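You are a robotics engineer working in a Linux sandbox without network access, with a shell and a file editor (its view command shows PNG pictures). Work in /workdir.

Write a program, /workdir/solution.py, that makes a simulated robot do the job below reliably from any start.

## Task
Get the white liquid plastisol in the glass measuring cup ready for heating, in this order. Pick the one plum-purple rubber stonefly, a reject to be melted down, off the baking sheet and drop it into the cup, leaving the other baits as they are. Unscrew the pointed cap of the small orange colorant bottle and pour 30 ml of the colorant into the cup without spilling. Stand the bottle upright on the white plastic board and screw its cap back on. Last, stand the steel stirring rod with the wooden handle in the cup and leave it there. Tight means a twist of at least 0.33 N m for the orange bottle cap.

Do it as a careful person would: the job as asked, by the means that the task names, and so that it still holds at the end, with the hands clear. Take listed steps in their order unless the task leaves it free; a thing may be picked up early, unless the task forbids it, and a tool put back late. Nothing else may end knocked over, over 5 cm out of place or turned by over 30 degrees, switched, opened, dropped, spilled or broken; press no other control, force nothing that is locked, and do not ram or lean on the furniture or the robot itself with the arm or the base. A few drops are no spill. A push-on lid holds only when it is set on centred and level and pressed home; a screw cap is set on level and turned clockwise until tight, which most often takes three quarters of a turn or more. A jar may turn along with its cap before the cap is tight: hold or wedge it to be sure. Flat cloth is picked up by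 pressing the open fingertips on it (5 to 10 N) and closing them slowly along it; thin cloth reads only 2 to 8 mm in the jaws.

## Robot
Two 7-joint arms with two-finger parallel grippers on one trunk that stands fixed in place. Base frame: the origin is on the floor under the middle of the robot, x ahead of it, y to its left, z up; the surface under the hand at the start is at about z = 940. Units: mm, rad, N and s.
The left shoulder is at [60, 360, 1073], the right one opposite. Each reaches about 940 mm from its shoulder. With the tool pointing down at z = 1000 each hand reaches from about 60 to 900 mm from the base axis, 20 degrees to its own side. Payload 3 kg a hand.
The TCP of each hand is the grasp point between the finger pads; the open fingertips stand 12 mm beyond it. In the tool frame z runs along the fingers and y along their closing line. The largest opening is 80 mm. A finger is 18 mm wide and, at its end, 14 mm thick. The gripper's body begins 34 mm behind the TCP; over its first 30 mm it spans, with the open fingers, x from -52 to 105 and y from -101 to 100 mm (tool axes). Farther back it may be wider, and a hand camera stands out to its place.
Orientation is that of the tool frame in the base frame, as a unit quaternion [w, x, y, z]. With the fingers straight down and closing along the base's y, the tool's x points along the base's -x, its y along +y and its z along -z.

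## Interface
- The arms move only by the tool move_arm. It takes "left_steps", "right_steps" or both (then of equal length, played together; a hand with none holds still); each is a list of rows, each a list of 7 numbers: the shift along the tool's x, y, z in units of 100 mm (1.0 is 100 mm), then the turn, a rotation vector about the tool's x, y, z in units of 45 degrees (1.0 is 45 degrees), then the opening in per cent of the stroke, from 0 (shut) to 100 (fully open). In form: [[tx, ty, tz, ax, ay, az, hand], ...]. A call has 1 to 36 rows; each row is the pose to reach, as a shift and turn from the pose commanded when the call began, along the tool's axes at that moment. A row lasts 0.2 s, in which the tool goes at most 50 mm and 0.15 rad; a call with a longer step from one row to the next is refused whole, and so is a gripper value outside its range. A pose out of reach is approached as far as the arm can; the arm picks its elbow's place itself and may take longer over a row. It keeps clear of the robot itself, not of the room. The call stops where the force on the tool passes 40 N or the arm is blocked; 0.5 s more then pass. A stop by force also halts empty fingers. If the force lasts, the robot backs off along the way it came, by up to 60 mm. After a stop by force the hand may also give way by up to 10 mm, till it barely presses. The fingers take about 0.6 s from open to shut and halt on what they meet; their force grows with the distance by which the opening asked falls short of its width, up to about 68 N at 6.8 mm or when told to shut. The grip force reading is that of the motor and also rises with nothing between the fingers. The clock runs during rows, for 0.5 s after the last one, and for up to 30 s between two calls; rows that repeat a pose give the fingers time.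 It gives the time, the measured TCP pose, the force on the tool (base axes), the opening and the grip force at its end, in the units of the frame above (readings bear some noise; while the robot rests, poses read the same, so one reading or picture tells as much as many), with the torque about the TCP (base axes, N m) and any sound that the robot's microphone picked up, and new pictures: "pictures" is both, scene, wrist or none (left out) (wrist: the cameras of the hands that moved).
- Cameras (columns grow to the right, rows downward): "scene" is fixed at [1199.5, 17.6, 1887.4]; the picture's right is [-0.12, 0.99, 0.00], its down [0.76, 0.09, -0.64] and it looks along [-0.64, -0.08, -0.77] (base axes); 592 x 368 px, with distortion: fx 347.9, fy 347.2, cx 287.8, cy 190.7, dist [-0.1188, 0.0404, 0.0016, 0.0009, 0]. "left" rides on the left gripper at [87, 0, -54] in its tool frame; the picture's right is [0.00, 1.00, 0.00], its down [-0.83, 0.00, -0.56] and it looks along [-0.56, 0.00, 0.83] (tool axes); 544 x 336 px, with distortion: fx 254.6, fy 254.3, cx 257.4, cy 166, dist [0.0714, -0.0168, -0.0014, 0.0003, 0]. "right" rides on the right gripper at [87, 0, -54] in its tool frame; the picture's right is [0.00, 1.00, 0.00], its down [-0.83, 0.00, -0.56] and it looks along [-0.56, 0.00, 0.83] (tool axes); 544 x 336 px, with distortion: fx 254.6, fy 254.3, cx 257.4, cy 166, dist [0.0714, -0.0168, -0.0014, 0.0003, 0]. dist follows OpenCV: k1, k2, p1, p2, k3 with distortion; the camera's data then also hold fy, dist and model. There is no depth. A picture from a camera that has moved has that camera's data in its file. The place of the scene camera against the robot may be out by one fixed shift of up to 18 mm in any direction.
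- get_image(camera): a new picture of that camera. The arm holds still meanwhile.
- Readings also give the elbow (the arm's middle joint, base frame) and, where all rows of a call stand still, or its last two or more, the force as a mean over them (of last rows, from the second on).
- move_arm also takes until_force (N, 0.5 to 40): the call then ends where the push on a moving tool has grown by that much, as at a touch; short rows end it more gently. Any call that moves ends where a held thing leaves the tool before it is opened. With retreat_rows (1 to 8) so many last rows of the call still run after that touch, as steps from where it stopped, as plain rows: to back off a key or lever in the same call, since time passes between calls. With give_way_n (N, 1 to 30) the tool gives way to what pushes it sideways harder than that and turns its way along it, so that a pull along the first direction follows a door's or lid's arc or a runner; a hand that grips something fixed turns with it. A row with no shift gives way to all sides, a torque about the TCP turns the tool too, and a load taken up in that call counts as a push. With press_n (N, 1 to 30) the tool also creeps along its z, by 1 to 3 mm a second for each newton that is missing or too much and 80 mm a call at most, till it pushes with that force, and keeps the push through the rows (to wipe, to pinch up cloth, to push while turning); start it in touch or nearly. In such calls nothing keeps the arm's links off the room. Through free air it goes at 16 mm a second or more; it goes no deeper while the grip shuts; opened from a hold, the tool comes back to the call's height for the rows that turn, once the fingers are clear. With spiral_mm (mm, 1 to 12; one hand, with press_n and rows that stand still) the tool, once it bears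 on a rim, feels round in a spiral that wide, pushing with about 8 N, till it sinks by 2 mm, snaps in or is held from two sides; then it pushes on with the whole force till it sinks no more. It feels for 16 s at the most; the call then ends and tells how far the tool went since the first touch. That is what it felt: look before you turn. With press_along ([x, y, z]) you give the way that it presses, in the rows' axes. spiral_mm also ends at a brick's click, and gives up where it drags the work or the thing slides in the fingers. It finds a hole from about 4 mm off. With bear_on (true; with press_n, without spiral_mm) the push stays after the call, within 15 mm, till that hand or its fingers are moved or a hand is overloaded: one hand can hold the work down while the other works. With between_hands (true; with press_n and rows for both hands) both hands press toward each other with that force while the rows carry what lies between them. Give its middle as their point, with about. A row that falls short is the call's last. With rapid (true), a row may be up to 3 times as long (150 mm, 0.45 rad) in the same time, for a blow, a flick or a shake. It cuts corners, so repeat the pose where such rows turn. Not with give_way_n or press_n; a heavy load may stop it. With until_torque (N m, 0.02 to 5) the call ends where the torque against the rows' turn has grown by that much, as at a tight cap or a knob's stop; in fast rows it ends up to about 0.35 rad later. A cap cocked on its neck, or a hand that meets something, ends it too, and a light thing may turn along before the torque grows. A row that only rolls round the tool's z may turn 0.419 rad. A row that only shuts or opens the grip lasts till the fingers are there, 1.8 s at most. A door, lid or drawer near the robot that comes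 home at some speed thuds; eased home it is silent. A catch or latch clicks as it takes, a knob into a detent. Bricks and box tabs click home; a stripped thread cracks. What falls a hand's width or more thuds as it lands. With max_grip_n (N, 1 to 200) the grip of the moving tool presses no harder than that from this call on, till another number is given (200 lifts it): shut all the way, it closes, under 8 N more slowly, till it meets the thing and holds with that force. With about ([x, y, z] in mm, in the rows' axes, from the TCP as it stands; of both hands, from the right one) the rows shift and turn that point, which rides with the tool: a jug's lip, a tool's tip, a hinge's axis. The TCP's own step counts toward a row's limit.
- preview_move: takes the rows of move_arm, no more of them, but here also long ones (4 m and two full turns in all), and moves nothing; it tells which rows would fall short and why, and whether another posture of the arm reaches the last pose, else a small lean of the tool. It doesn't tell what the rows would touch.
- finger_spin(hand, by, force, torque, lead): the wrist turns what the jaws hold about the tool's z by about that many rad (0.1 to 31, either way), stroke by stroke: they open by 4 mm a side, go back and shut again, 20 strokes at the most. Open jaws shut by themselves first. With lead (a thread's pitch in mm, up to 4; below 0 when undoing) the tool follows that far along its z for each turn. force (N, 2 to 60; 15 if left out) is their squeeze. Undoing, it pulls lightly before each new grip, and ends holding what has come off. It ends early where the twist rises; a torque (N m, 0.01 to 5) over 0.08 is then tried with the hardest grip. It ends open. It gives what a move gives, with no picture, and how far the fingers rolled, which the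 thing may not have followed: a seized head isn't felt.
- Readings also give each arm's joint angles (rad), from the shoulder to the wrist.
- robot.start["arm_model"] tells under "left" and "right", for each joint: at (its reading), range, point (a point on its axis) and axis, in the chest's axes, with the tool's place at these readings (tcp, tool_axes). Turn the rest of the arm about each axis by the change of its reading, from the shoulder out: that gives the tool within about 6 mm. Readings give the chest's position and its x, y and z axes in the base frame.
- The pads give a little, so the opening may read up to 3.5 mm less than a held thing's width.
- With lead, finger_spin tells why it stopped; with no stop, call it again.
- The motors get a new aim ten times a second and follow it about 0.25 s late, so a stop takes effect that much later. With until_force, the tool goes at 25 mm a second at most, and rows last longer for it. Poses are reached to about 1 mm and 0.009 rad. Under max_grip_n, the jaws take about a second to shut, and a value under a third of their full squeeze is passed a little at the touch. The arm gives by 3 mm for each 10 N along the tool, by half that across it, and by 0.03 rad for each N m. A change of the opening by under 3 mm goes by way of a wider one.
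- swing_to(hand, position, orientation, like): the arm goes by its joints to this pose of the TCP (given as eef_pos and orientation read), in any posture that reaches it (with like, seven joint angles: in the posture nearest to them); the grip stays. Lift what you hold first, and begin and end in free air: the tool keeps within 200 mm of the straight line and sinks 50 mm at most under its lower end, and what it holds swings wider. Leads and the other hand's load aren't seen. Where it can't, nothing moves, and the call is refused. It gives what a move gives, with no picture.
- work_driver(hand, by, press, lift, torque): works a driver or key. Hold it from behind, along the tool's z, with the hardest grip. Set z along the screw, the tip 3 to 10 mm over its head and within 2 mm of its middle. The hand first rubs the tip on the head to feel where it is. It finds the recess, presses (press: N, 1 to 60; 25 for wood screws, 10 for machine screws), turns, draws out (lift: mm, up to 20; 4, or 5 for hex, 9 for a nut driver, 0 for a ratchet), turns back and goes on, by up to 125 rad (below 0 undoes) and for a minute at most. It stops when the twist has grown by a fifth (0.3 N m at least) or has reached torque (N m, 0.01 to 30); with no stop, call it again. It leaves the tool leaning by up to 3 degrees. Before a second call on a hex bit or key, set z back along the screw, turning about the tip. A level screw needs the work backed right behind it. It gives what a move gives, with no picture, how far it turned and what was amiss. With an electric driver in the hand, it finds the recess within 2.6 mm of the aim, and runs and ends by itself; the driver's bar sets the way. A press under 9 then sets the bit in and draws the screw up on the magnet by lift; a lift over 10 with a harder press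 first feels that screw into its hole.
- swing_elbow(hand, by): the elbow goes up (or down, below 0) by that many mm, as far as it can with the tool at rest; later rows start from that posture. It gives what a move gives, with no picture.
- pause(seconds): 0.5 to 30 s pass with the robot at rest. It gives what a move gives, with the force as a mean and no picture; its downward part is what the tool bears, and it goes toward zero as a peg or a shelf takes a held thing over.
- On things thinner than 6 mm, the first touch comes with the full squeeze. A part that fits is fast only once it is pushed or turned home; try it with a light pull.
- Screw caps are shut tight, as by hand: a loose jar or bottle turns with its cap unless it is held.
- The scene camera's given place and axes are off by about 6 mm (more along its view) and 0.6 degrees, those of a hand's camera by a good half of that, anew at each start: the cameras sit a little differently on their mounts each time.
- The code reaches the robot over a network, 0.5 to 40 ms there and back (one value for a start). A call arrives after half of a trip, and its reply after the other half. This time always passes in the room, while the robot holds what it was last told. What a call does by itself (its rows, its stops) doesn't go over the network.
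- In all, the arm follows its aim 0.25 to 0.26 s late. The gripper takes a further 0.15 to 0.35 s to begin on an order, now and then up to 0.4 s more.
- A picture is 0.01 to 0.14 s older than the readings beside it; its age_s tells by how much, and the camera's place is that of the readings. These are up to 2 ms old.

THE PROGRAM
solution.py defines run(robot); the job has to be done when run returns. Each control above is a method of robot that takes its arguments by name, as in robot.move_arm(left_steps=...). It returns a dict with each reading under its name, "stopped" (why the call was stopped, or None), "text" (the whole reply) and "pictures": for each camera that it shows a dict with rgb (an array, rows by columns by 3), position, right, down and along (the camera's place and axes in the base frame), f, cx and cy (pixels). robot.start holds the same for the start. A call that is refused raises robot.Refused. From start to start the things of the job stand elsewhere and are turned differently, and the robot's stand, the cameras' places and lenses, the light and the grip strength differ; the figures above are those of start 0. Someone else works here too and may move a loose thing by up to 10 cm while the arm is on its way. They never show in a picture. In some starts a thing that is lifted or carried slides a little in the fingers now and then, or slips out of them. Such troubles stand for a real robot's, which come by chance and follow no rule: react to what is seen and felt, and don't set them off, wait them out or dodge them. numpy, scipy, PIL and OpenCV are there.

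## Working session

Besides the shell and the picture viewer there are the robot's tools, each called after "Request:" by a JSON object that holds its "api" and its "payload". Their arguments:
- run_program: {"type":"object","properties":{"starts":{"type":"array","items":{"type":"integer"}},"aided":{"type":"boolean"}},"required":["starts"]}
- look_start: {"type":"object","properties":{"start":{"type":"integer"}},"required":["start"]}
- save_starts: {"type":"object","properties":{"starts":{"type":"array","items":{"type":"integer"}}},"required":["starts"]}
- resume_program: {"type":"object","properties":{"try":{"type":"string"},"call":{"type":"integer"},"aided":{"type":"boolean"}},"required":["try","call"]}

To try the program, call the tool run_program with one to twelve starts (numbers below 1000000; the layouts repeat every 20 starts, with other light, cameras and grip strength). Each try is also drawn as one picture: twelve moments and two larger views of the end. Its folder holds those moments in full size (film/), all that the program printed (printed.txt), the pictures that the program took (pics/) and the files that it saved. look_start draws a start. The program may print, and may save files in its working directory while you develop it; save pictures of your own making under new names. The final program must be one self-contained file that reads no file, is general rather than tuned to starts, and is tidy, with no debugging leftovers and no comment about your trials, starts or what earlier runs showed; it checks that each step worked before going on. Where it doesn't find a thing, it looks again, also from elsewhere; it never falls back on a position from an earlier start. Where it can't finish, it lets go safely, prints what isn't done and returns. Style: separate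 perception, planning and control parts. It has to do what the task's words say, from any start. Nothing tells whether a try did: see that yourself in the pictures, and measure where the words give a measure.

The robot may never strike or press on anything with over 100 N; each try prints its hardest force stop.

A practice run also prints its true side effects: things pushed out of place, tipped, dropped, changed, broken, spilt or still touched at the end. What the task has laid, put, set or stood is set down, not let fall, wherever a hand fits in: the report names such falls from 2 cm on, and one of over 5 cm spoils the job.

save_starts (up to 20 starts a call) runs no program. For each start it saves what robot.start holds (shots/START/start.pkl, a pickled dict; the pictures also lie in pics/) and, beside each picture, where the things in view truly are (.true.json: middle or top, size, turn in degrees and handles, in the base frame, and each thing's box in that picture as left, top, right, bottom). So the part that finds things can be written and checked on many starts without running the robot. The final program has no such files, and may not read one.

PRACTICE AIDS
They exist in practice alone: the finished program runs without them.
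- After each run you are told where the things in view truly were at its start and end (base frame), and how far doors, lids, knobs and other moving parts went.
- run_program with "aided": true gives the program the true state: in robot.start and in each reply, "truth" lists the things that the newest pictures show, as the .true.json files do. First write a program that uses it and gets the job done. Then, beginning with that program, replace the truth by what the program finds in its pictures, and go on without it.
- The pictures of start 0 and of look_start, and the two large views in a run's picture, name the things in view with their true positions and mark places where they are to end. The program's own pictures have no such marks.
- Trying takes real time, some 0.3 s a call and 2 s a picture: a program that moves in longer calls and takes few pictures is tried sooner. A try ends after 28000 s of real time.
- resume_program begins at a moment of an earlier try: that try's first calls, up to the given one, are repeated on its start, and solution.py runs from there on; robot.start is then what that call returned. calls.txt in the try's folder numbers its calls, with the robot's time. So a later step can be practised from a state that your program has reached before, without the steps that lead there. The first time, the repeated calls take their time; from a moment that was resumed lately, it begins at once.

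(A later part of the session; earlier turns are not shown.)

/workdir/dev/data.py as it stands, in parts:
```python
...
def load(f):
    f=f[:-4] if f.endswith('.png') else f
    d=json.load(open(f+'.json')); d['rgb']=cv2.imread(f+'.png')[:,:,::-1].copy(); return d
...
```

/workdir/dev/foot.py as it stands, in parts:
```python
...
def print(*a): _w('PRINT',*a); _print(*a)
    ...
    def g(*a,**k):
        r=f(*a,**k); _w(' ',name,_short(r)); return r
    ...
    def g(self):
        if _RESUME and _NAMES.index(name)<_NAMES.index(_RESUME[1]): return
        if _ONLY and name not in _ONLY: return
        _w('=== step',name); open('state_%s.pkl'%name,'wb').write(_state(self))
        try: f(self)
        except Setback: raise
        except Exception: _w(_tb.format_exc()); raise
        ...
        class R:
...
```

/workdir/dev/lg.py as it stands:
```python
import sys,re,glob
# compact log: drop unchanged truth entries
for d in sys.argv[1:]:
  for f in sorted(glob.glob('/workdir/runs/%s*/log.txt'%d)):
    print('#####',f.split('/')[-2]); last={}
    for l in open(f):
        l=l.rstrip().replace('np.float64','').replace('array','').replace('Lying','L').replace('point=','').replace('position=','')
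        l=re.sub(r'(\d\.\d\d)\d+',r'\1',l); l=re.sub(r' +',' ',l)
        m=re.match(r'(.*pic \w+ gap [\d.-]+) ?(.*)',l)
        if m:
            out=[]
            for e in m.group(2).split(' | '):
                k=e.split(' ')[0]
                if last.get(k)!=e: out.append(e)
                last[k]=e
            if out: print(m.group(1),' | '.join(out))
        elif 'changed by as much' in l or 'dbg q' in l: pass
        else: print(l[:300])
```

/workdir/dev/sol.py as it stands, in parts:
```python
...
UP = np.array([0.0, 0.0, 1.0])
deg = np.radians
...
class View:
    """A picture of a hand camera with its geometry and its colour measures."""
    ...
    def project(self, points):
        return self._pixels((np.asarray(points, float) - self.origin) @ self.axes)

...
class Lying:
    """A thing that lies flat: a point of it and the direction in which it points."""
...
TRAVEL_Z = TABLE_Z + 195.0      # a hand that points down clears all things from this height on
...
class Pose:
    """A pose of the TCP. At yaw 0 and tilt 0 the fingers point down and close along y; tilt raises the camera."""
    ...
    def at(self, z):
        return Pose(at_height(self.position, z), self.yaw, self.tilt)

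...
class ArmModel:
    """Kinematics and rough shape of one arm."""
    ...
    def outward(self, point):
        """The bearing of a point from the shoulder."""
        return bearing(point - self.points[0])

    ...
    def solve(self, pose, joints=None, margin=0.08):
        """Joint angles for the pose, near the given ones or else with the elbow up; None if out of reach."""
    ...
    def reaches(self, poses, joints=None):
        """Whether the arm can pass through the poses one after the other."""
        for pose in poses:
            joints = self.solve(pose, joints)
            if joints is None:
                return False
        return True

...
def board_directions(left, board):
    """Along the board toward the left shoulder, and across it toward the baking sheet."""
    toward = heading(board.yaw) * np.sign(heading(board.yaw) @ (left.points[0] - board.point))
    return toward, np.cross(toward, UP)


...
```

```bash
cd /workdir; python3 dev/lg.py 033_start219 | sed -n '/open_bottle/,$p' | cut -c1-240
```

```text
[45 70s 122] === step open_bottle
[49 78s 134] find_board L(([ 740.86, -257.34, 951. ]), yaw=(2.35))
[49 78s 136] plan_stand Stand(pose=Pose(([ 675.09, -241.08, 1008. ]), yaw=(2.10), tilt=1.57), joints=([0.7 , 0.81, 0.05, 1.34, 2.63, 0.63, 0.38]))
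[53 90s 153] pic right gap 47.6 cap [ 558 -97 1080] y-94 t0 r[ 0.2 -0.3 47.9]
[53 90s 153] find_bottle [556.13 -96.75 940. ]
[56 97s 165] pic right gap 47.6 cap [ 558 -97 1080] y-94 t0 r[-1.9 0.4 46.7]
[56 97s 166] find_bottle [559.4 -98.38 940. ]
[59 102s 174] feel right False [ 556.7 -97.1 1070.8] to end [-1.06 0.47 -0.2 ] F [1. 0.8 0.1]
[60 104s 177] grip right (0.0,) 22.9
[72 124s 230] grip left (0.0,) 42.1
[72 124s 231] first_free Pose(([ 780.86, -317.34, 964. ]), yaw=(1.97), tilt=0.0)
[73 126s 236] grip right (38.0,) 37.9
[75 164s 341] ! finger_spin ['fingers rolled: -7.67', 'strokes: 3', 'stopped: it has come off its thread and is still held']
[75 164s 341] spin (-12.0, 40.0, 1.0) -7.67 [ 675.6 -240.9 1219.1] 23.0
[81 180s 386] feel right True [ 782.5 -317.7 963.2] to end [ 1.64 -0.36 5.2 ] F [0.5 0.6 0. ]
[82 182s 390] grip right (0.0, 4.0) 23.8
[83 183s 393] grip right (29.8,) 29.6
[84 184s 395] grip right (42.7,) 42.4
[87 188s 405] pic right gap 42.4 bottle [ 638 150 1276] y-69 t1 l[ 6.9 -0.3 -0.8] | cap [ 781 -319 973] y-94 t0
[87 188s 406] find_cap Cap(([ 781.8 , -318.58, 951. ]), side=None)
[87 188s 406] first_free Pose(([ 781.8 , -318.58, 964. ]), yaw=(1.97), tilt=0.0)
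[87 188s 406] === step pour
[90 194s 418] pic left gap 42.1 bottle [ 638 150 1276] y-69 t1 l[ 7. -0.3 -1.1]
[90 194s 419] find_in_fingers [([-56.21, -0.32, 6.81]), ([ 0.99, -0. , -0.1 ]), 0.47]
[94 202s 435] pic left gap 42.1 bottle [ 453 78 1109] y-168 t75 l[ 7.3 -0. -1.1]
[94 202s 436] find_cup [([421.32, 27.67, 940. ]), 1.06]
[94 202s 436] plan_gauge Pose(([ 502.94, -71.2 , 1057.67]), yaw=(2.26), tilt=(-0.61))
[97 208s 448] pic right gap 0.0 bottle [ 453 78 1109] y-168 t75 l[ 7.2 -0.1 -1.2]
[97 208s 449] find_level med 35.60
[98 208s 450] find_cup [([421.32, 27.67, 940. ]), 1.05]
[101 214s 493] pic right gap 0.0 bottle [ 454 79 1109] y-167 t75 l[ 6.7 -0.5 -0.5]
[101 214s 493] find_level med 39.20
[101 214s 493] added_volume 20.37
[101 214s 493] PRINT The level in the cup has risen by 20.4 ml in all.
[104 220s 523] pic right gap 0.0 bottle [ 454 78 1109] y-167 t75 l[ 6.5 0.1 -1.1]
[104 220s 523] find_level med 41.30
[104 220s 523] added_volume 30.84
[104 220s 523] PRINT The level in the cup has risen by 30.8 ml in all.
[107 231s 555] === step stand_bottle
[109 234s 566] pic right gap 0.0 bottle [ 640 150 1277] y-69 t1 l[ 6.5 0.1 -1.2]
[109 234s 569] find_cap Cap(([ 782.28, -318.66, 951. ]), side=None)
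[109 234s 569] first_free Pose(([ 782.28, -318.66, 964. ]), yaw=(1.97), tilt=0.0)
[113 245s 589] pic left gap 41.9 bottle [ 676 -241 1139] y-73 t1 l[ 6.2 -0.2 -1.1]
[113 245s 591] find_in_fingers [([-57.45, -0.66, -2.39]), ([1., 0., 0.]), 0.52]
[115 252s 605] feel left True [ 676.2 -243.1 1007.5] to end [ 0.66 0.02 17.05] F [ 0.2 -0.3 -0.2]
[116 253s 608] grip left (0.0, 4.0) 42.4
[117 254s 611] grip left (48.4,) 48.3
[119 258s 619] grip left (0.0, 6.0) 42.3
[120 259s 622] grip left (0.0,) 41.8
[121 259s 623] pic left gap 41.8 bottle [ 675 -242 1014] y-74 t0 l[ 6.6 0.5 -1.5]
[121 259s 625] find_standing_bottle [ 674.98 -240.65 949.86]
[121 259s 625] === step close_bottle
[121 259s 625] first_free Pose(([ 782.28, -318.66, 964. ]), yaw=(1.97), tilt=0.0)
[124 266s 647] pic right gap 48.2 bottle [ 676 -242 1014] y-74 t0 l[ 6.6 0. -0.9] | cap [ 781 -319 973] y-94 t0 r[ 0.4 2.8 51.4]
[124 266s 648] find_cap Cap(([ 781.86, -317.72, 951. ]), side=None)
[124 266s 648] first_free Pose(([ 781.86, -317.72, 964. ]), yaw=(1.97), tilt=0.0)
[127 274s 675] feel right True [ 781.5 -318. 963.3] to end [-0.36 -0.28 13.3 ] F [-0.6 0.2 1.1]
[129 278s 692] grip right (0.0, 8.0) 23.4
[130 280s 698] grip right (0.0,) 22.9
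[135 288s 739] feel right True [ 668.2 -244.1 1090.3] to end [-1.45 -0.3 16.3 ] F [0.1 0.3 1. ]
[138 292s 757] feel right True [ 675.4 -240.6 1085.7] to end [ 0.59 0.14 11.7 ] F [-0.3 0.3 0.1]
[139 293s 763] grip right (0.0, 4.0) 23.3
[140 294s 768] grip right (29.3,) 29.4
[143 333s 913] ! finger_spin ['fingers rolled: 4.17', 'strokes: 5', 'stopped: the twist at the wrist rose to the torque asked for']
[143 333s 913] spin (14.0, 25.0, 0.5) 4.17 [ 675.5 -241.8 1082.7] 37.0
[144 334s 918] grip right (48.0,) 47.9
[148 341s 946] grip left (0.0, 4.0) 42.2
[149 342s 949] grip left (48.2,) 48.2
[150 343s 952] grip left (80.0,) 80.1
[155 355s 976] pic right gap 47.9 bottle [ 676 -241 1014] y-74 t0 | cap [ 676 -241 1091] y10 t0
[155 355s 976] find_bottle [ 675.19 -241.56 951. ]
[157 359s 982] === step stand_rod
[157 359s 985] find_rod L(([462.49, 140.3 , 948. ]), yaw=2.21)
[159 365s 996] find_cup [([420.82, 26.67, 940. ]), 1.59]
[159 365s 996] find_cup_handle 4.57
[161 367s 1004] find_rod L(([461.86, 139.37, 948. ]), yaw=2.19)
[161 367s 1004] clearest_rod_grip None
[165 374s 1024] find_rod L(([462.64, 141.21, 948. ]), yaw=2.21)
[165 374s 1025] clearest_rod_grip [65, 3.14, 0.0]
[165 374s 1025] plan_rod_place L(([ 542.64, -118.79, 948. ]), yaw=(1.04))
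[168 387s 1050] feel left False [422.6 192.7 956.3] to end [-0.93 -0.42 1.3 ] F [0.3 0.1 0.5]
[169 389s 1058] grip left (0.0, 8.0) 11.7
[170 391s 1062] grip left (0.0,) 10.8
[174 402s 1097] feel left True [575.6 -64.3 955.7] to end [ 0.46 -1.81 6.4 ] F [ 0.2 -0.1 0.7]
[175 403s 1102] grip left (0.0, 4.0) 11.8
[176 404s 1106] grip left (17.8,) 18.1
[177 405s 1109] grip left (30.8,) 31.0
[179 409s 1120] ! move_arm ['left hand out of reach, approached as far as the arm can: row 5 (row 5: the arm would meet the other arm; short by 16.0 mm and 0.07 rad)']
[180 409s 1122] pic left gap 31.0 rod [561 -89 948] y60 t0
[180 409s 1124] find_rod L(([ 541.86, -120.06, 948. ]), yaw=1.05)
[180 409s 1124] clearest_rod_grip [-42, 0.0, -0.14]
[181 413s 1133] ! move_arm ['left hand out of reach, approached as far as the arm can: row 1 (row 1: the arm would meet the other arm; short by 1.0 mm and 0.08 rad)']
[182 414s 1135] ! move_arm ['left hand out of reach, approached as far as the arm can: row 1 (row 1: the arm would meet the other arm; short by 1.0 mm and 0.14 rad)']
[183 415s 1139] ! move_arm ['left hand out of reach, approached as far as the arm can: row 1 (row 1: the arm would meet the other arm; short by 1.0 mm and 0.12 rad)']
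[184 415s 1142] ! move_arm ['left hand out of reach, approached as far as the arm can: row 1 (row 1: the arm would meet the other arm; short by 1.0 mm and 0.14 rad)']
[185 416s 1145] ! move_arm ['left hand out of reach, approached as far as the arm can: row 1 (row 1: the arm would meet the other arm; short by 1.0 mm and 0.14 rad)']
[186 417s 1148] ! move_arm ['left hand out of reach, approached as far as the arm can: row 1 (row 1: the arm would meet the other arm; short by 1.0 mm and 0.14 rad)']
[187 418s 1152] ! move_arm ['left hand out of reach, approached as far as the arm can: row 1 (row 1: the arm would meet the other arm; short by 1.0 mm and 0.14 rad)']
[188 418s 1155] ! move_arm ['left hand out of reach, approached as far as the arm can: row 1 (row 1: the arm would meet the other arm; short by 1.0 mm and 0.14 rad)']
[189 419s 1159] ! move_arm ['left hand out of reach, approached as far as the arm can: row 1 (row 1: the arm would meet the other arm; short by 1.0 mm and 0.14 rad)']
[190 420s 1163] ! move_arm ['left hand out of reach, approached as far as the arm can: row 1 (row 1: the arm would meet the other arm; short by 1.0 mm and 0.14 rad)']
[191 420s 1168] ! move_arm ['left hand out of reach, approached as far as the arm can: row 1 (row 1: the arm would meet the other arm; short by 1.0 mm and 0.14 rad)']
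[192 426s 1179] ! move_arm ['left hand out of reach, approached as far as the arm can: row 20 (row 20: joint 7 at its end (1 is at the shoulder); short by 1.0 mm and 0.07 rad)']
[193 426s 1180] ! move_arm ['left hand out of reach, approached as far as the arm can: row 1 (row 1: joint 7 at its end (1 is at the shoulder); short by 1.0 mm and 0.12 rad)']
[194 427s 1182] ! move_arm ['left hand out of reach, approached as far as the arm can: row 1 (row 1: joint 7 at its end (1 is at the shoulder); short by 21.0 mm and 0.08 rad)']
[194 427s 1182] PRINT Trying again: the left hand ended 150 mm short (out of reach).
[195 428s 1184] ! move_arm ['left hand out of reach, approached as far as the arm can: row 1 (row 1: joint 7 at its end (1 is at the shoulder); short by 29.0 mm and 0.10 rad)']
[195 428s 1184] PRINT Trying again: the left hand ended 224 mm short (out of reach).
[196 429s 1186] ! move_arm ['left hand out of reach, approached as far as the arm can: row 1 (row 1: joint 7 at its end (1 is at the shoulder); short by 11.0 mm and 0.05 rad)']
[196 429s 1186] PRINT Trying again: the left hand ended 197 mm short (out of reach).
[197 429s 1188] ! move_arm ['left hand out of reach, approached as far as the arm can: row 1 (row 1: joint 7 at its end (1 is at the shoulder); short by 10.0 mm and 0.03 rad)']
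[197 429s 1188] PRINT Trying again: the left hand ended 175 mm short (out of reach).
[198 430s 1190] ! move_arm ['left hand out of reach, approached as far as the arm can: row 1 (row 1: joint 7 at its end (1 is at the shoulder); short by 30.0 mm and 0.08 rad)']
[198 430s 1190] PRINT Trying again: the left hand ended 169 mm short (out of reach).
[199 431s 1192] ! move_arm ['left hand out of reach, approached as far as the arm can: row 1 (row 1: joint 7 at its end (1 is at the shoulder); short by 29.0 mm and 0.10 rad)']
[199 431s 1192] PRINT Trying again: the left hand ended 164 mm short (out of reach).
[200 432s 1194] ! move_arm ['left hand out of reach, approached as far as the arm can: row 1 (row 1: joint 7 at its end (1 is at the shoulder); short by 21.0 mm and 0.07 rad)']
[201 436s 1202] grip right (0.0, 4.0) 0.2
[202 438s 1206] grip right (6.2,) 6.3
[203 439s 1208] grip right (48.0,) 47.9
[204 439s 1210] ! move_arm ['left hand out of reach, approached as far as the arm can: row 1 (row 1: joint 7 at its end (1 is at the shoulder); short by 13.0 mm and 0.0 rad)']
[205 445s 1221] PRINT Not done: standing the rod in the cup. Reason: the left hand ended 152 mm short (out of reach).
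```

```bash
cd /workdir; python3 dev/lg.py 033_start207 | cut -c1-240
```

```text
##### 033_start207
[0 0s 0] === step survey
[3 3s 5] pic right gap 0.0 fly [739 253 947] y37 t0 | cup [482 97 998] y109 t0 | bottle [ 590 -69 1003] y-119 t0 | board [ 778 -226 950] y-45 t0 | rod [374 176 948] y45 t0 | cap [ 590 -69 1080] y-119 t0
[9 14s 23] find_mount_error [ 2.33 1.68 -4.66 -0.01 -0.01 -0. ]
[19 30s 46] find_mount_error [-1.61 1.39 -9.39 0. -0. -0. ]
[19 30s 46] find_tub [735.86 124.16 940. ]
[19 30s 46] find_board L(([ 777.27, -225.89, 951. ]), yaw=(2.35))
[19 30s 47] find_bottle [589.34 -66.41 940. ]
[19 30s 47] find_cup [([474.48, 113.61, 940. ]), 1.21]
[19 30s 47] find_cup [([671.66, -11.6 , 940. ]), 0.55]
[19 30s 47] find_cup [([474.99, 116.23, 940. ]), 1.56]
[19 30s 48] find_cup [([474.33, 117.27, 940. ]), 1.36]
[21 34s 56] find_cup [([474.99, 116.73, 940. ]), 1.84]
[21 34s 56] find_cup_handle 5.03
[21 34s 56] === step drop_fly
[21 34s 56] find_fly L(([741.48, 254.81, 948. ]), yaw=-2.49)
[22 36s 58] grip left (26.0,) 26.2
[22 36s 58] plan_fly_grip [Pose(([741.48, 254.81, 957. ]), yaw=(-2.32), tilt=(0.0)), 26.0]
[25 40s 66] pic left gap 26.2 fly [739 253 947] y37 t0 l[-1.6 -2.3 57.4]
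[25 40s 66] find_fly L(([743.59, 256.76, 948. ]), yaw=-2.49)
[25 40s 66] plan_fly_grip [Pose(([743.59, 256.76, 957. ]), yaw=(-2.32), tilt=(0.0)), 26.0]
[27 41s 68] pic left gap 26.2 fly [739 253 947] y37 t0 l[-6.2 -1.1 53.9]
[27 41s 68] find_fly L(([743.05, 256.96, 948. ]), yaw=-2.46)
[27 41s 69] plan_fly_grip [Pose(([743.05, 256.96, 957. ]), yaw=(-2.28), tilt=(0.0)), 26.0]
[30 48s 78] feel left True [741.9 257.3 956.3] to end [-1.15 0.34 8.3 ] F [-0.2 -0.1 -0.1]
[32 51s 90] grip left (0.0, 20.0) 6.0
[34 52s 93] pic left gap 6.0 fly [740 257 977] y49 t116 l[-1.7 -0. 9. ]
[34 52s 94] shows_fly_in_fingers True
[37 56s 103] pic left gap 6.0 fly [ 450 74 1166] y60 t113 l[-2.2 -0.4 9.1]
[37 56s 103] find_cup [([475.49, 116.73, 940. ]), 1.85]
[37 56s 103] find_cup_handle 5.03
[40 60s 111] pic left gap 6.0 fly [ 474 115 1088] y59 t116 l[-2.6 -0.1 8.3]
[40 60s 111] find_cup [([476.49, 118.73, 940. ]), 1.16]
[40 60s 111] shows_fly_in_fingers True
[41 63s 117] feel left False [ 476.9 116.8 1035.1] to end [ 1.4 -0.4 1.1] F [-0.1 0.2 0.6]
[42 64s 120] grip left (26.0,) 25.8
[45 67s 127] pic left gap 25.8 fly [476 112 950] y59 t120
[45 67s 127] find_cup [([475.49, 117.23, 940. ]), 1.84]
[45 67s 127] find_cup_handle 5.03
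[45 67s 127] shows_fly_in_fingers False
[45 67s 127] === step open_bottle
[50 77s 143] find_board L(([ 767.77, -216.44, 951. ]), yaw=(2.34))
[50 77s 145] plan_stand Stand(pose=Pose(([ 721.78, -219.67, 1008. ]), yaw=(2.16), tilt=1.57), joints=([0.67, 0.89, 0.04, 1.21, 2.6 , 0.59, 0.43]))
[52 82s 152] pic right gap 48.3 cap [ 590 -69 1080] y-119 t0 r[ 2.2 3.2 50.1]
[52 82s 153] find_bottle [590.02 -70.55 940. ]
[55 90s 165] pic right gap 48.3 cap [ 590 -69 1080] y-119 t0 r[ 0.1 2.1 47.4]
[55 90s 165] find_bottle [588.76 -66.47 940. ]
[59 95s 174] feel right False [ 589.2 -67.8 1071.4] to end [-0.19 0.71 0.4 ] F [-0.4 1.1 -0.7]
[60 97s 178] grip right (0.0,) 22.9
[73 117s 231] grip left (0.0,) 42.5
[73 117s 232] first_free None
[73 117s 232] PRINT Trying again: there is no room for the cap on the board.
[73 117s 233] first_free None
[73 117s 233] PRINT Trying again: there is no room for the cap on the board.
[73 117s 234] first_free None
[74 121s 244] grip right (0.0, 4.0) 23.4
[75 122s 247] grip right (29.4,) 29.4
[76 123s 249] grip right (48.0,) 48.3
[80 133s 273] feel left True [ 721.3 -219.1 1008.9] to end [-0.48 0.57 6.9 ] F [ 0.7 0.6 -0.4]
[81 134s 276] grip left (0.0, 4.0) 43.2
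[82 135s 278] grip left (49.2,) 49.0
[83 136s 280] grip left (62.5,) 62.0
[86 143s 291] PRINT Not done: unscrewing the cap; pouring the colorant; standing the bottle on the board; screwing the cap on; standing the rod in the cup. Reason: there is no room for the cap on the board.
```

```bash
cd /workdir; ls runs/033_start207/pics | head -40; python3 - <<'EOF'
import cv2,glob,numpy as np
fs=sorted(glob.glob('/workdir/runs/033_start207/pics/*right.png'))
print(fs)
ims=[cv2.imread(f) for f in (fs[0],fs[2],fs[-3])]
sc=cv2.resize(cv2.imread(sorted(glob.glob('/workdir/runs/033_start207/film/*.png'))[0]),(544,336))
cv2.imwrite('/workdir/dev/o.png',np.vstack([np.hstack(ims[:2]),np.hstack([ims[2],sc])]))
EOF
```

```text
000_left.json
000_left.png
000_right.json
000_right.png
000_scene.json
000_scene.png
003_right.json
003_right.png
006_right.json
006_right.png
008_right.json
008_right.png
011_right.json
011_right.png
016_left.json
016_left.png
018_left.json
018_left.png
021_left.json
021_left.png
023_left.json
023_left.png
026_left.json
026_left.png
031_left.json
031_left.png
033_left.json
033_left.png
041_left.json
041_left.png
045_left.json
045_left.png
049_left.json
049_left.png
055_left.json
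055_left.png
062_right.json
062_right.png
065_right.json
065_right.png
['/workdir/runs/033_start207/pics/000_right.png', '/workdir/runs/033_start207/pics/003_right.png', '/workdir/runs/033_start207/pics/006_right.png', '/workdir/runs/033_start207/pics/008_right.png', '/workdir/runs/033_start207/pics/011_right.png', '/workdir/runs/033_start207/pics/062_right.png', '/workdir/runs/033_start207/pics/065_right.png', '/workdir/runs/033_start207/pics/069_right.png']
```

View /workdir/dev/o.png

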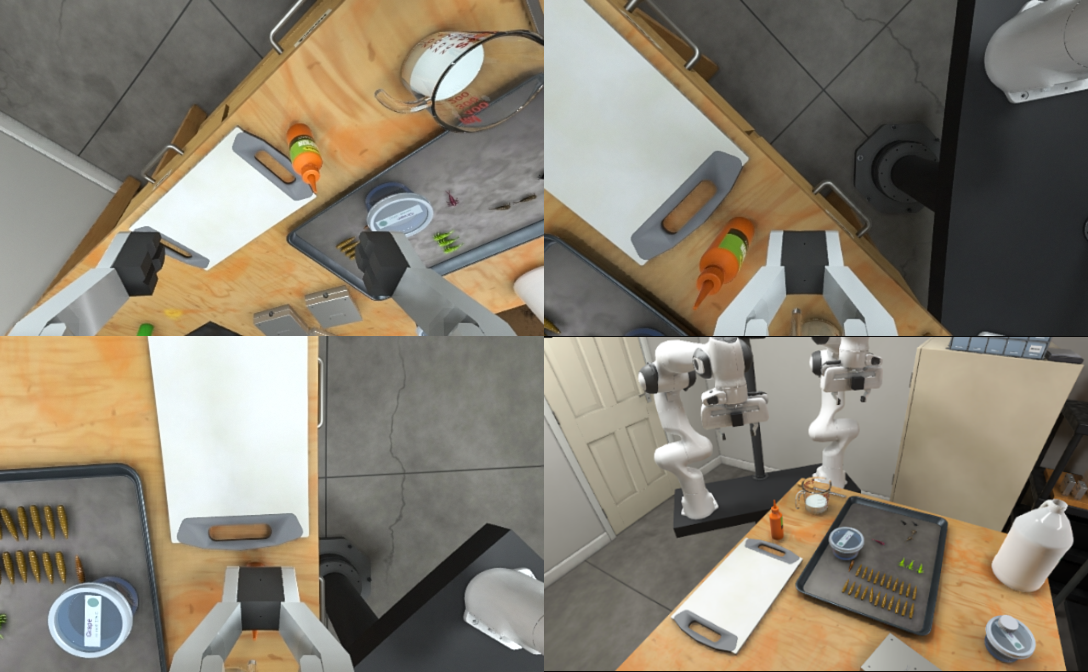

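```bash
cd /workdir; cat dev/data.py | head -50; for d in runs/02[458]_start* runs/033*; do echo -n "$d "; grep -h "find_board" $d/log.txt | sed 's/.*array(\[\([^]]*\)\].*/\1/' | tr '\n' '|'; echo; done | head -50
```

```text
import json,glob,os,numpy as np,cv2
def load(f):
    f=f[:-4] if f.endswith('.png') else f
    d=json.load(open(f+'.json')); d['rgb']=cv2.imread(f+'.png')[:,:,::-1].copy(); return d
def layout(s):
    T={}
    for c in ['scene','left','right']:
        for t in json.load(open(f'/workdir/shots/{s%20}/pics/000_{c}.true.json'))['things']: T[t['name']]=t
    return T
def u(a): a=np.radians(a); return np.array([np.cos(a),np.sin(a)])
def cupc(T): t=T['measuring cup']; return np.array(t['centre'][:2])+21.7*u(t["yaw"])
SURV=[21,23,25,28,31,33]
def surv(s):
    f=sorted(glob.glob(f'/workdir/runs/008_start{s}/pics/*.png')); L=[x for x in f if 'left' in x]; R=[x for x in f if 'right' in x]
    return dict(cl=L[1],cr=R[1],sheet=L[2],board=R[2],fly=L[3],b0=R[3],b1=R[4],cup=L[4],rod=L[5])
def tile(ims,cols,out,scale=1):
    ims=[cv2.cvtColor(i,cv2.COLOR_GRAY2RGB) if i.ndim==2 else i for i in ims]
    ims=[cv2.resize(np.clip(i,0,255).astype(np.uint8),None,fx=scale,fy=scale,interpolation=cv2.INTER_AREA if scale<1 else cv2.INTER_CUBIC) for i in ims]
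    h=max(i.shape[0] for i in ims);w=max(i.shape[1] for i in ims); W=np.zeros((h*((len(ims)+cols-1)//cols),w*cols,3),np.uint8)
    for k,i in enumerate(ims): W[h*(k//cols):h*(k//cols)+i.shape[0],w*(k%cols):w*(k%cols)+i.shape[1]]=i
    cv2.imwrite(out,W[:,:,::-1])
S2=[22,24,26,27,32,33]
def surv2(s):
    f=sorted(glob.glob(f'/workdir/runs/011_start{s}/pics/*.png')); return [x for x in f if 'left' in x],[x for x in f if 'right' in x]
def tool_of(p):
    import sol
    u_,_,v=np.linalg.svd(np.column_stack([p['right'],p['down'],p['along']])); u2,_,v2=np.linalg.svd(sol.CAMERA_AXES_IN_TOOL)
    R=u_@v@(u2@v2).T; return np.array(p['position'])-R@sol.CAMERA_IN_TOOL,R
class Dbg:
    def __init__(s): s.ims=[]
    def __call__(s,*a):
        if hasattr(a[0],'rgb'):
            v,rays,res,out=a; im=cv2.resize(np.clip(v.rgb,0,255).astype(np.uint8),None,fx=2,fy=2); px=v.project(v.origin+rays*100)
            for p in out: im[int(p[1]*2+1),int(p[0]*2+1)]=(255,255,0)
            for p,r in zip(px,res): cv2.circle(im,(int(p[0]*2+1),int(p[1]*2+1)),1,(0,255,255) if abs(r)<1.2 else (255,0,255),-1)
            s.ims.append(im)
        else: print(' ',*a,end=' ')
import re,pickle
def pics(run):
    """[(file, call, side, gap, step, {name:(centre,yaw,tilt,{hand:offset})})] of a dev run"""
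    files=[f for f in sorted(glob.glob(f'/workdir/runs/{run}/pics/*.png')) if not os.path.basename(f).startswith('000')]
    out=[];step=None
    for l in open(f'/workdir/runs/{run}/log.txt'):
        if '=== step' in l: step=l.split()[-1]
        m=re.match(r'\[(\d+) .*?\]\s+pic (\w+) gap ([\d.-]+) ?(.*)',l)
        if not m: continue
        T={}
        for e in m.group(4).split(' | '):
            k=re.match(r'(\w+) \[(.*?)\] y(-?\d+) t(-?\d+)(.*)',e)
            if k: T[k.group(1)]=(np.array(k.group(2).split(),float),int(k.group(3)),int(k.group(4)),{h:np.array(v.split(),float) for h,v in re.findall(r'([lr])\[(.*?)\]',k.group(5))})
runs/024_start141  747.18, -263.94,  951.  | 741.8 , -259.29,  951.  |
runs/024_start142  746.47, -264.64,  951.  | 741.68, -260.27,  951.  |
runs/024_start143  778.19, -296.63,  951.  | 772.69, -287.76,  951.  |
runs/024_start145  744.88, -262.24,  951.  | 739.69, -255.7 ,  951.  |
runs/024_start146  746.91, -264.  ,  951.  | 740.67, -258.12,  951.  |
runs/024_start147  777.27, -224.99,  951.  | 767.62, -216.01,  951.  |
runs/024_start148  745.98, -263.97,  951.  | 741.26, -258.5 ,  951.  |
runs/024_start151  747.89, -264.42,  951.  | 742.39, -259.53,  951.  |
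runs/024_start152  749.61, -191.91,  951.  | 742.7 , -186.45,  951.  |
runs/024_start154  747.67, -192.28,  951.  | 742.36, -187.68,  951.  |
runs/024_start158  776.32, -297.19,  951.  | 772.91, -290.52,  951.  |
runs/024_start159  748.14, -264.6 ,  951.  | 741.33, -259.88,  951.  |
runs/025_start200 
runs/025_start203 
runs/025_start204 
runs/025_start205 
runs/025_start207 
runs/025_start209 
runs/025_start210 
runs/025_start213 
runs/025_start215 
runs/025_start216 
runs/025_start217 
runs/025_start219 
runs/028_start200  777.79, -297.71,  951.  | 776.76, -292.02,  951.  |
runs/028_start203  776.58, -297.77,  951.  | 773.92, -289.73,  951.  |
runs/028_start204  778.06, -296.72,  951.  | 772.78, -289.14,  951.  |
runs/028_start205  747.73, -262.55,  951.  | 742.18, -257.15,  951.  |
runs/028_start207  777.92, -226.23,  951.  |
runs/028_start209  747.78, -193.14,  951.  | 741.89, -187.28,  951.  |
runs/028_start210  776.91, -297.56,  951.  | 773.06, -289.79,  951.  |
runs/028_start213  777.41, -227.22,  951.  | 769.04, -218.31,  951.  |
runs/028_start215  778.56, -227.5 ,  951.  | 768.57, -215.66,  951.  |
runs/028_start216  747.79, -262.59,  951.  | 741.69, -257.75,  951.  |
runs/028_start217  748.61, -263.03,  951.  | 742.97, -258.25,  951.  |
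runs/028_start219  746.21, -263.61,  951.  | 741.49, -257.63,  951.  |
runs/033_start200  777.9 , -297.12,  951.  | 776.9 , -292.86,  951.  |
runs/033_start207  777.27, -225.89,  951.  | 767.77, -216.44,  951.  |
runs/033_start213  777.54, -227.95,  951.  | 767.72, -216.55,  951.  |
runs/033_start219  746.62, -263.23,  951.  | 740.86, -257.34,  951.  |grep: runs/025_start200/log.txt: No such file or directory
grep: runs/025_start203/log.txt: No such file or directory
grep: runs/025_start204/log.txt: No such file or directory
grep: runs/025_start205/log.txt: No such file or directory
grep: runs/025_start207/log.txt: No such file or directory
grep: runs/025_start209/log.txt: No such file or directory
grep: runs/025_start210/log.txt: No such file or directory
grep: runs/025_start213/log.txt: No such file or directory
grep: runs/025_start215/log.txt: No such file or directory
grep: runs/025_start216/log.txt: No such file or directory
grep: runs/025_start217/log.txt: No such file or directory
grep: runs/025_start219/log.txt: No such file or directory
```

```bash
cd /workdir; cat > dev/mc3.py <<'EOF'
import sys; sys.path.insert(0,'/workdir/dev')
import sol,numpy as np,time,itertools
from sol import *
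from data import *
np.set_printoptions(precision=0,suppress=True,linewidth=200)
st=pickle.load(open(f'/workdir/shots/0/start.pkl','rb')); L=ArmModel(st,'left'); R=ArmModel(st,'right')
for bp in ([778,-226],[778,-297],[742,-262],[742,-191]):
    board=Lying(np.array([*bp,951.]),deg(135)); tw,iw=board_directions(L,board)
    print(bp,'reach map (rows along 120..-120, cols across -80..80): 2 = down+travel, 1 = down only')
    for al in range(120,-121,-30):
        row=[]
        for ac in range(-80,81,20):
            p=board.point+al*tw+ac*iw; g=Pose(p+13*UP,R.outward(p)+deg(120)); j=R.solve(g)
            row.append(0 if j is None else 1+R.reaches([g.at(TRAVEL_Z)],j))
        print(al,row)
d=pickle.load(open('/workdir/runs/033_start207/state_open_bottle.pkl','rb'))[0]
EOF
python3 dev/mc3.py
```

```text
[778, -226] reach map (rows along 120..-120, cols across -80..80): 2 = down+travel, 1 = down only
120 [2, 2, 2, 2, 2, 2, 2, 2, 2]
90 [2, 2, 2, 2, 2, 2, 2, 2, 2]
60 [2, 2, 2, 2, 2, 2, 2, 2, 1]
30 [2, 2, 2, 2, 2, 2, 2, 1, 1]
0 [2, 2, 2, 2, 2, 2, 1, 1, 1]
-30 [2, 2, 2, 2, 2, 1, 1, 1, 0]
-60 [2, 2, 2, 2, 1, 1, 1, 0, 0]
-90 [2, 2, 2, 1, 1, 1, 0, 0, 0]
-120 [2, 1, 1, 1, 0, 0, 0, 0, 0]
[778, -297] reach map (rows along 120..-120, cols across -80..80): 2 = down+travel, 1 = down only
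120 [2, 2, 2, 2, 2, 2, 2, 2, 2]
90 [2, 2, 2, 2, 2, 2, 2, 2, 2]
60 [2, 2, 2, 2, 2, 2, 2, 2, 2]
30 [2, 2, 2, 2, 2, 2, 2, 2, 1]
0 [2, 2, 2, 2, 2, 2, 2, 1, 1]
-30 [2, 2, 2, 2, 2, 2, 1, 1, 0]
-60 [2, 2, 2, 2, 1, 1, 1, 0, 0]
-90 [2, 2, 2, 1, 1, 1, 0, 0, 0]
-120 [2, 1, 1, 1, 0, 0, 0, 0, 0]
[742, -262] reach map (rows along 120..-120, cols across -80..80): 2 = down+travel, 1 = down only
120 [2, 2, 2, 2, 2, 2, 2, 2, 2]
90 [2, 2, 2, 2, 2, 2, 2, 2, 2]
60 [2, 2, 2, 2, 2, 2, 2, 2, 2]
30 [2, 2, 2, 2, 2, 2, 2, 2, 2]
0 [2, 2, 2, 2, 2, 2, 2, 2, 2]
-30 [2, 2, 2, 2, 2, 2, 2, 2, 1]
-60 [2, 2, 2, 2, 2, 2, 1, 1, 1]
-90 [2, 2, 2, 2, 2, 1, 1, 1, 0]
-120 [2, 2, 2, 2, 1, 1, 1, 0, 0]
[742, -191] reach map (rows along 120..-120, cols across -80..80): 2 = down+travel, 1 = down only
120 [2, 2, 2, 2, 2, 2, 2, 2, 2]
90 [2, 2, 2, 2, 2, 2, 2, 2, 2]
60 [2, 2, 2, 2, 2, 2, 2, 2, 2]
30 [2, 2, 2, 2, 2, 2, 2, 2, 1]
0 [2, 2, 2, 2, 2, 2, 2, 2, 1]
-30 [2, 2, 2, 2, 2, 2, 2, 1, 1]
-60 [2, 2, 2, 2, 2, 2, 1, 1, 0]
-90 [2, 2, 2, 2, 2, 1, 1, 0, 0]
-120 [2, 2, 2, 1, 1, 1, 0, 0, 0]
```

View /workdir/runs/033_start219/film.png

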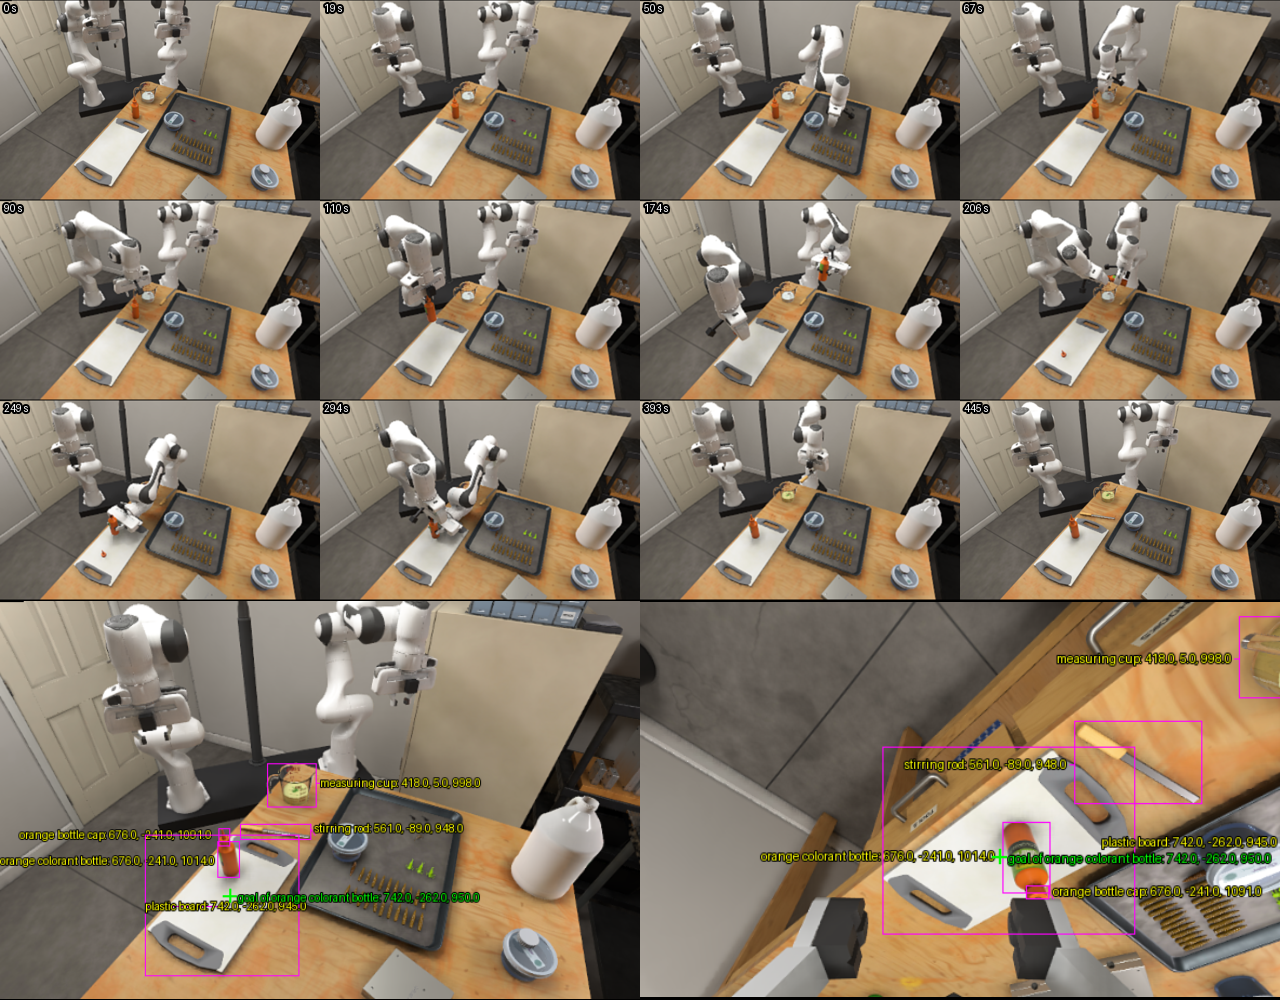

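```bash
cd /workdir; python3 - <<'EOF'
import sys; sys.path.insert(0,'dev')
from data import *
import sol
p=load('/workdir/runs/033_start219/pics/000_scene.png')
v=sol.View(p,0,np.zeros(6)); im=cv2.resize(p['rgb'],None,fx=2,fy=2)
for x in range(-1000,1001,250):
    for y in range(-1500,1,250):
        q=v.project([x,y,0.])*2
        if 0<q[0]<700 and 0<q[1]<736:
            cv2.circle(im,tuple(q.astype(int)),3,(255,0,0),-1); cv2.putText(im,f'{x},{y}',tuple(q.astype(int)),0,0.35,(255,255,0))
cv2.imwrite('dev/o.png',im[:,:700,::-1])
EOF
```

```text
(no output)
```

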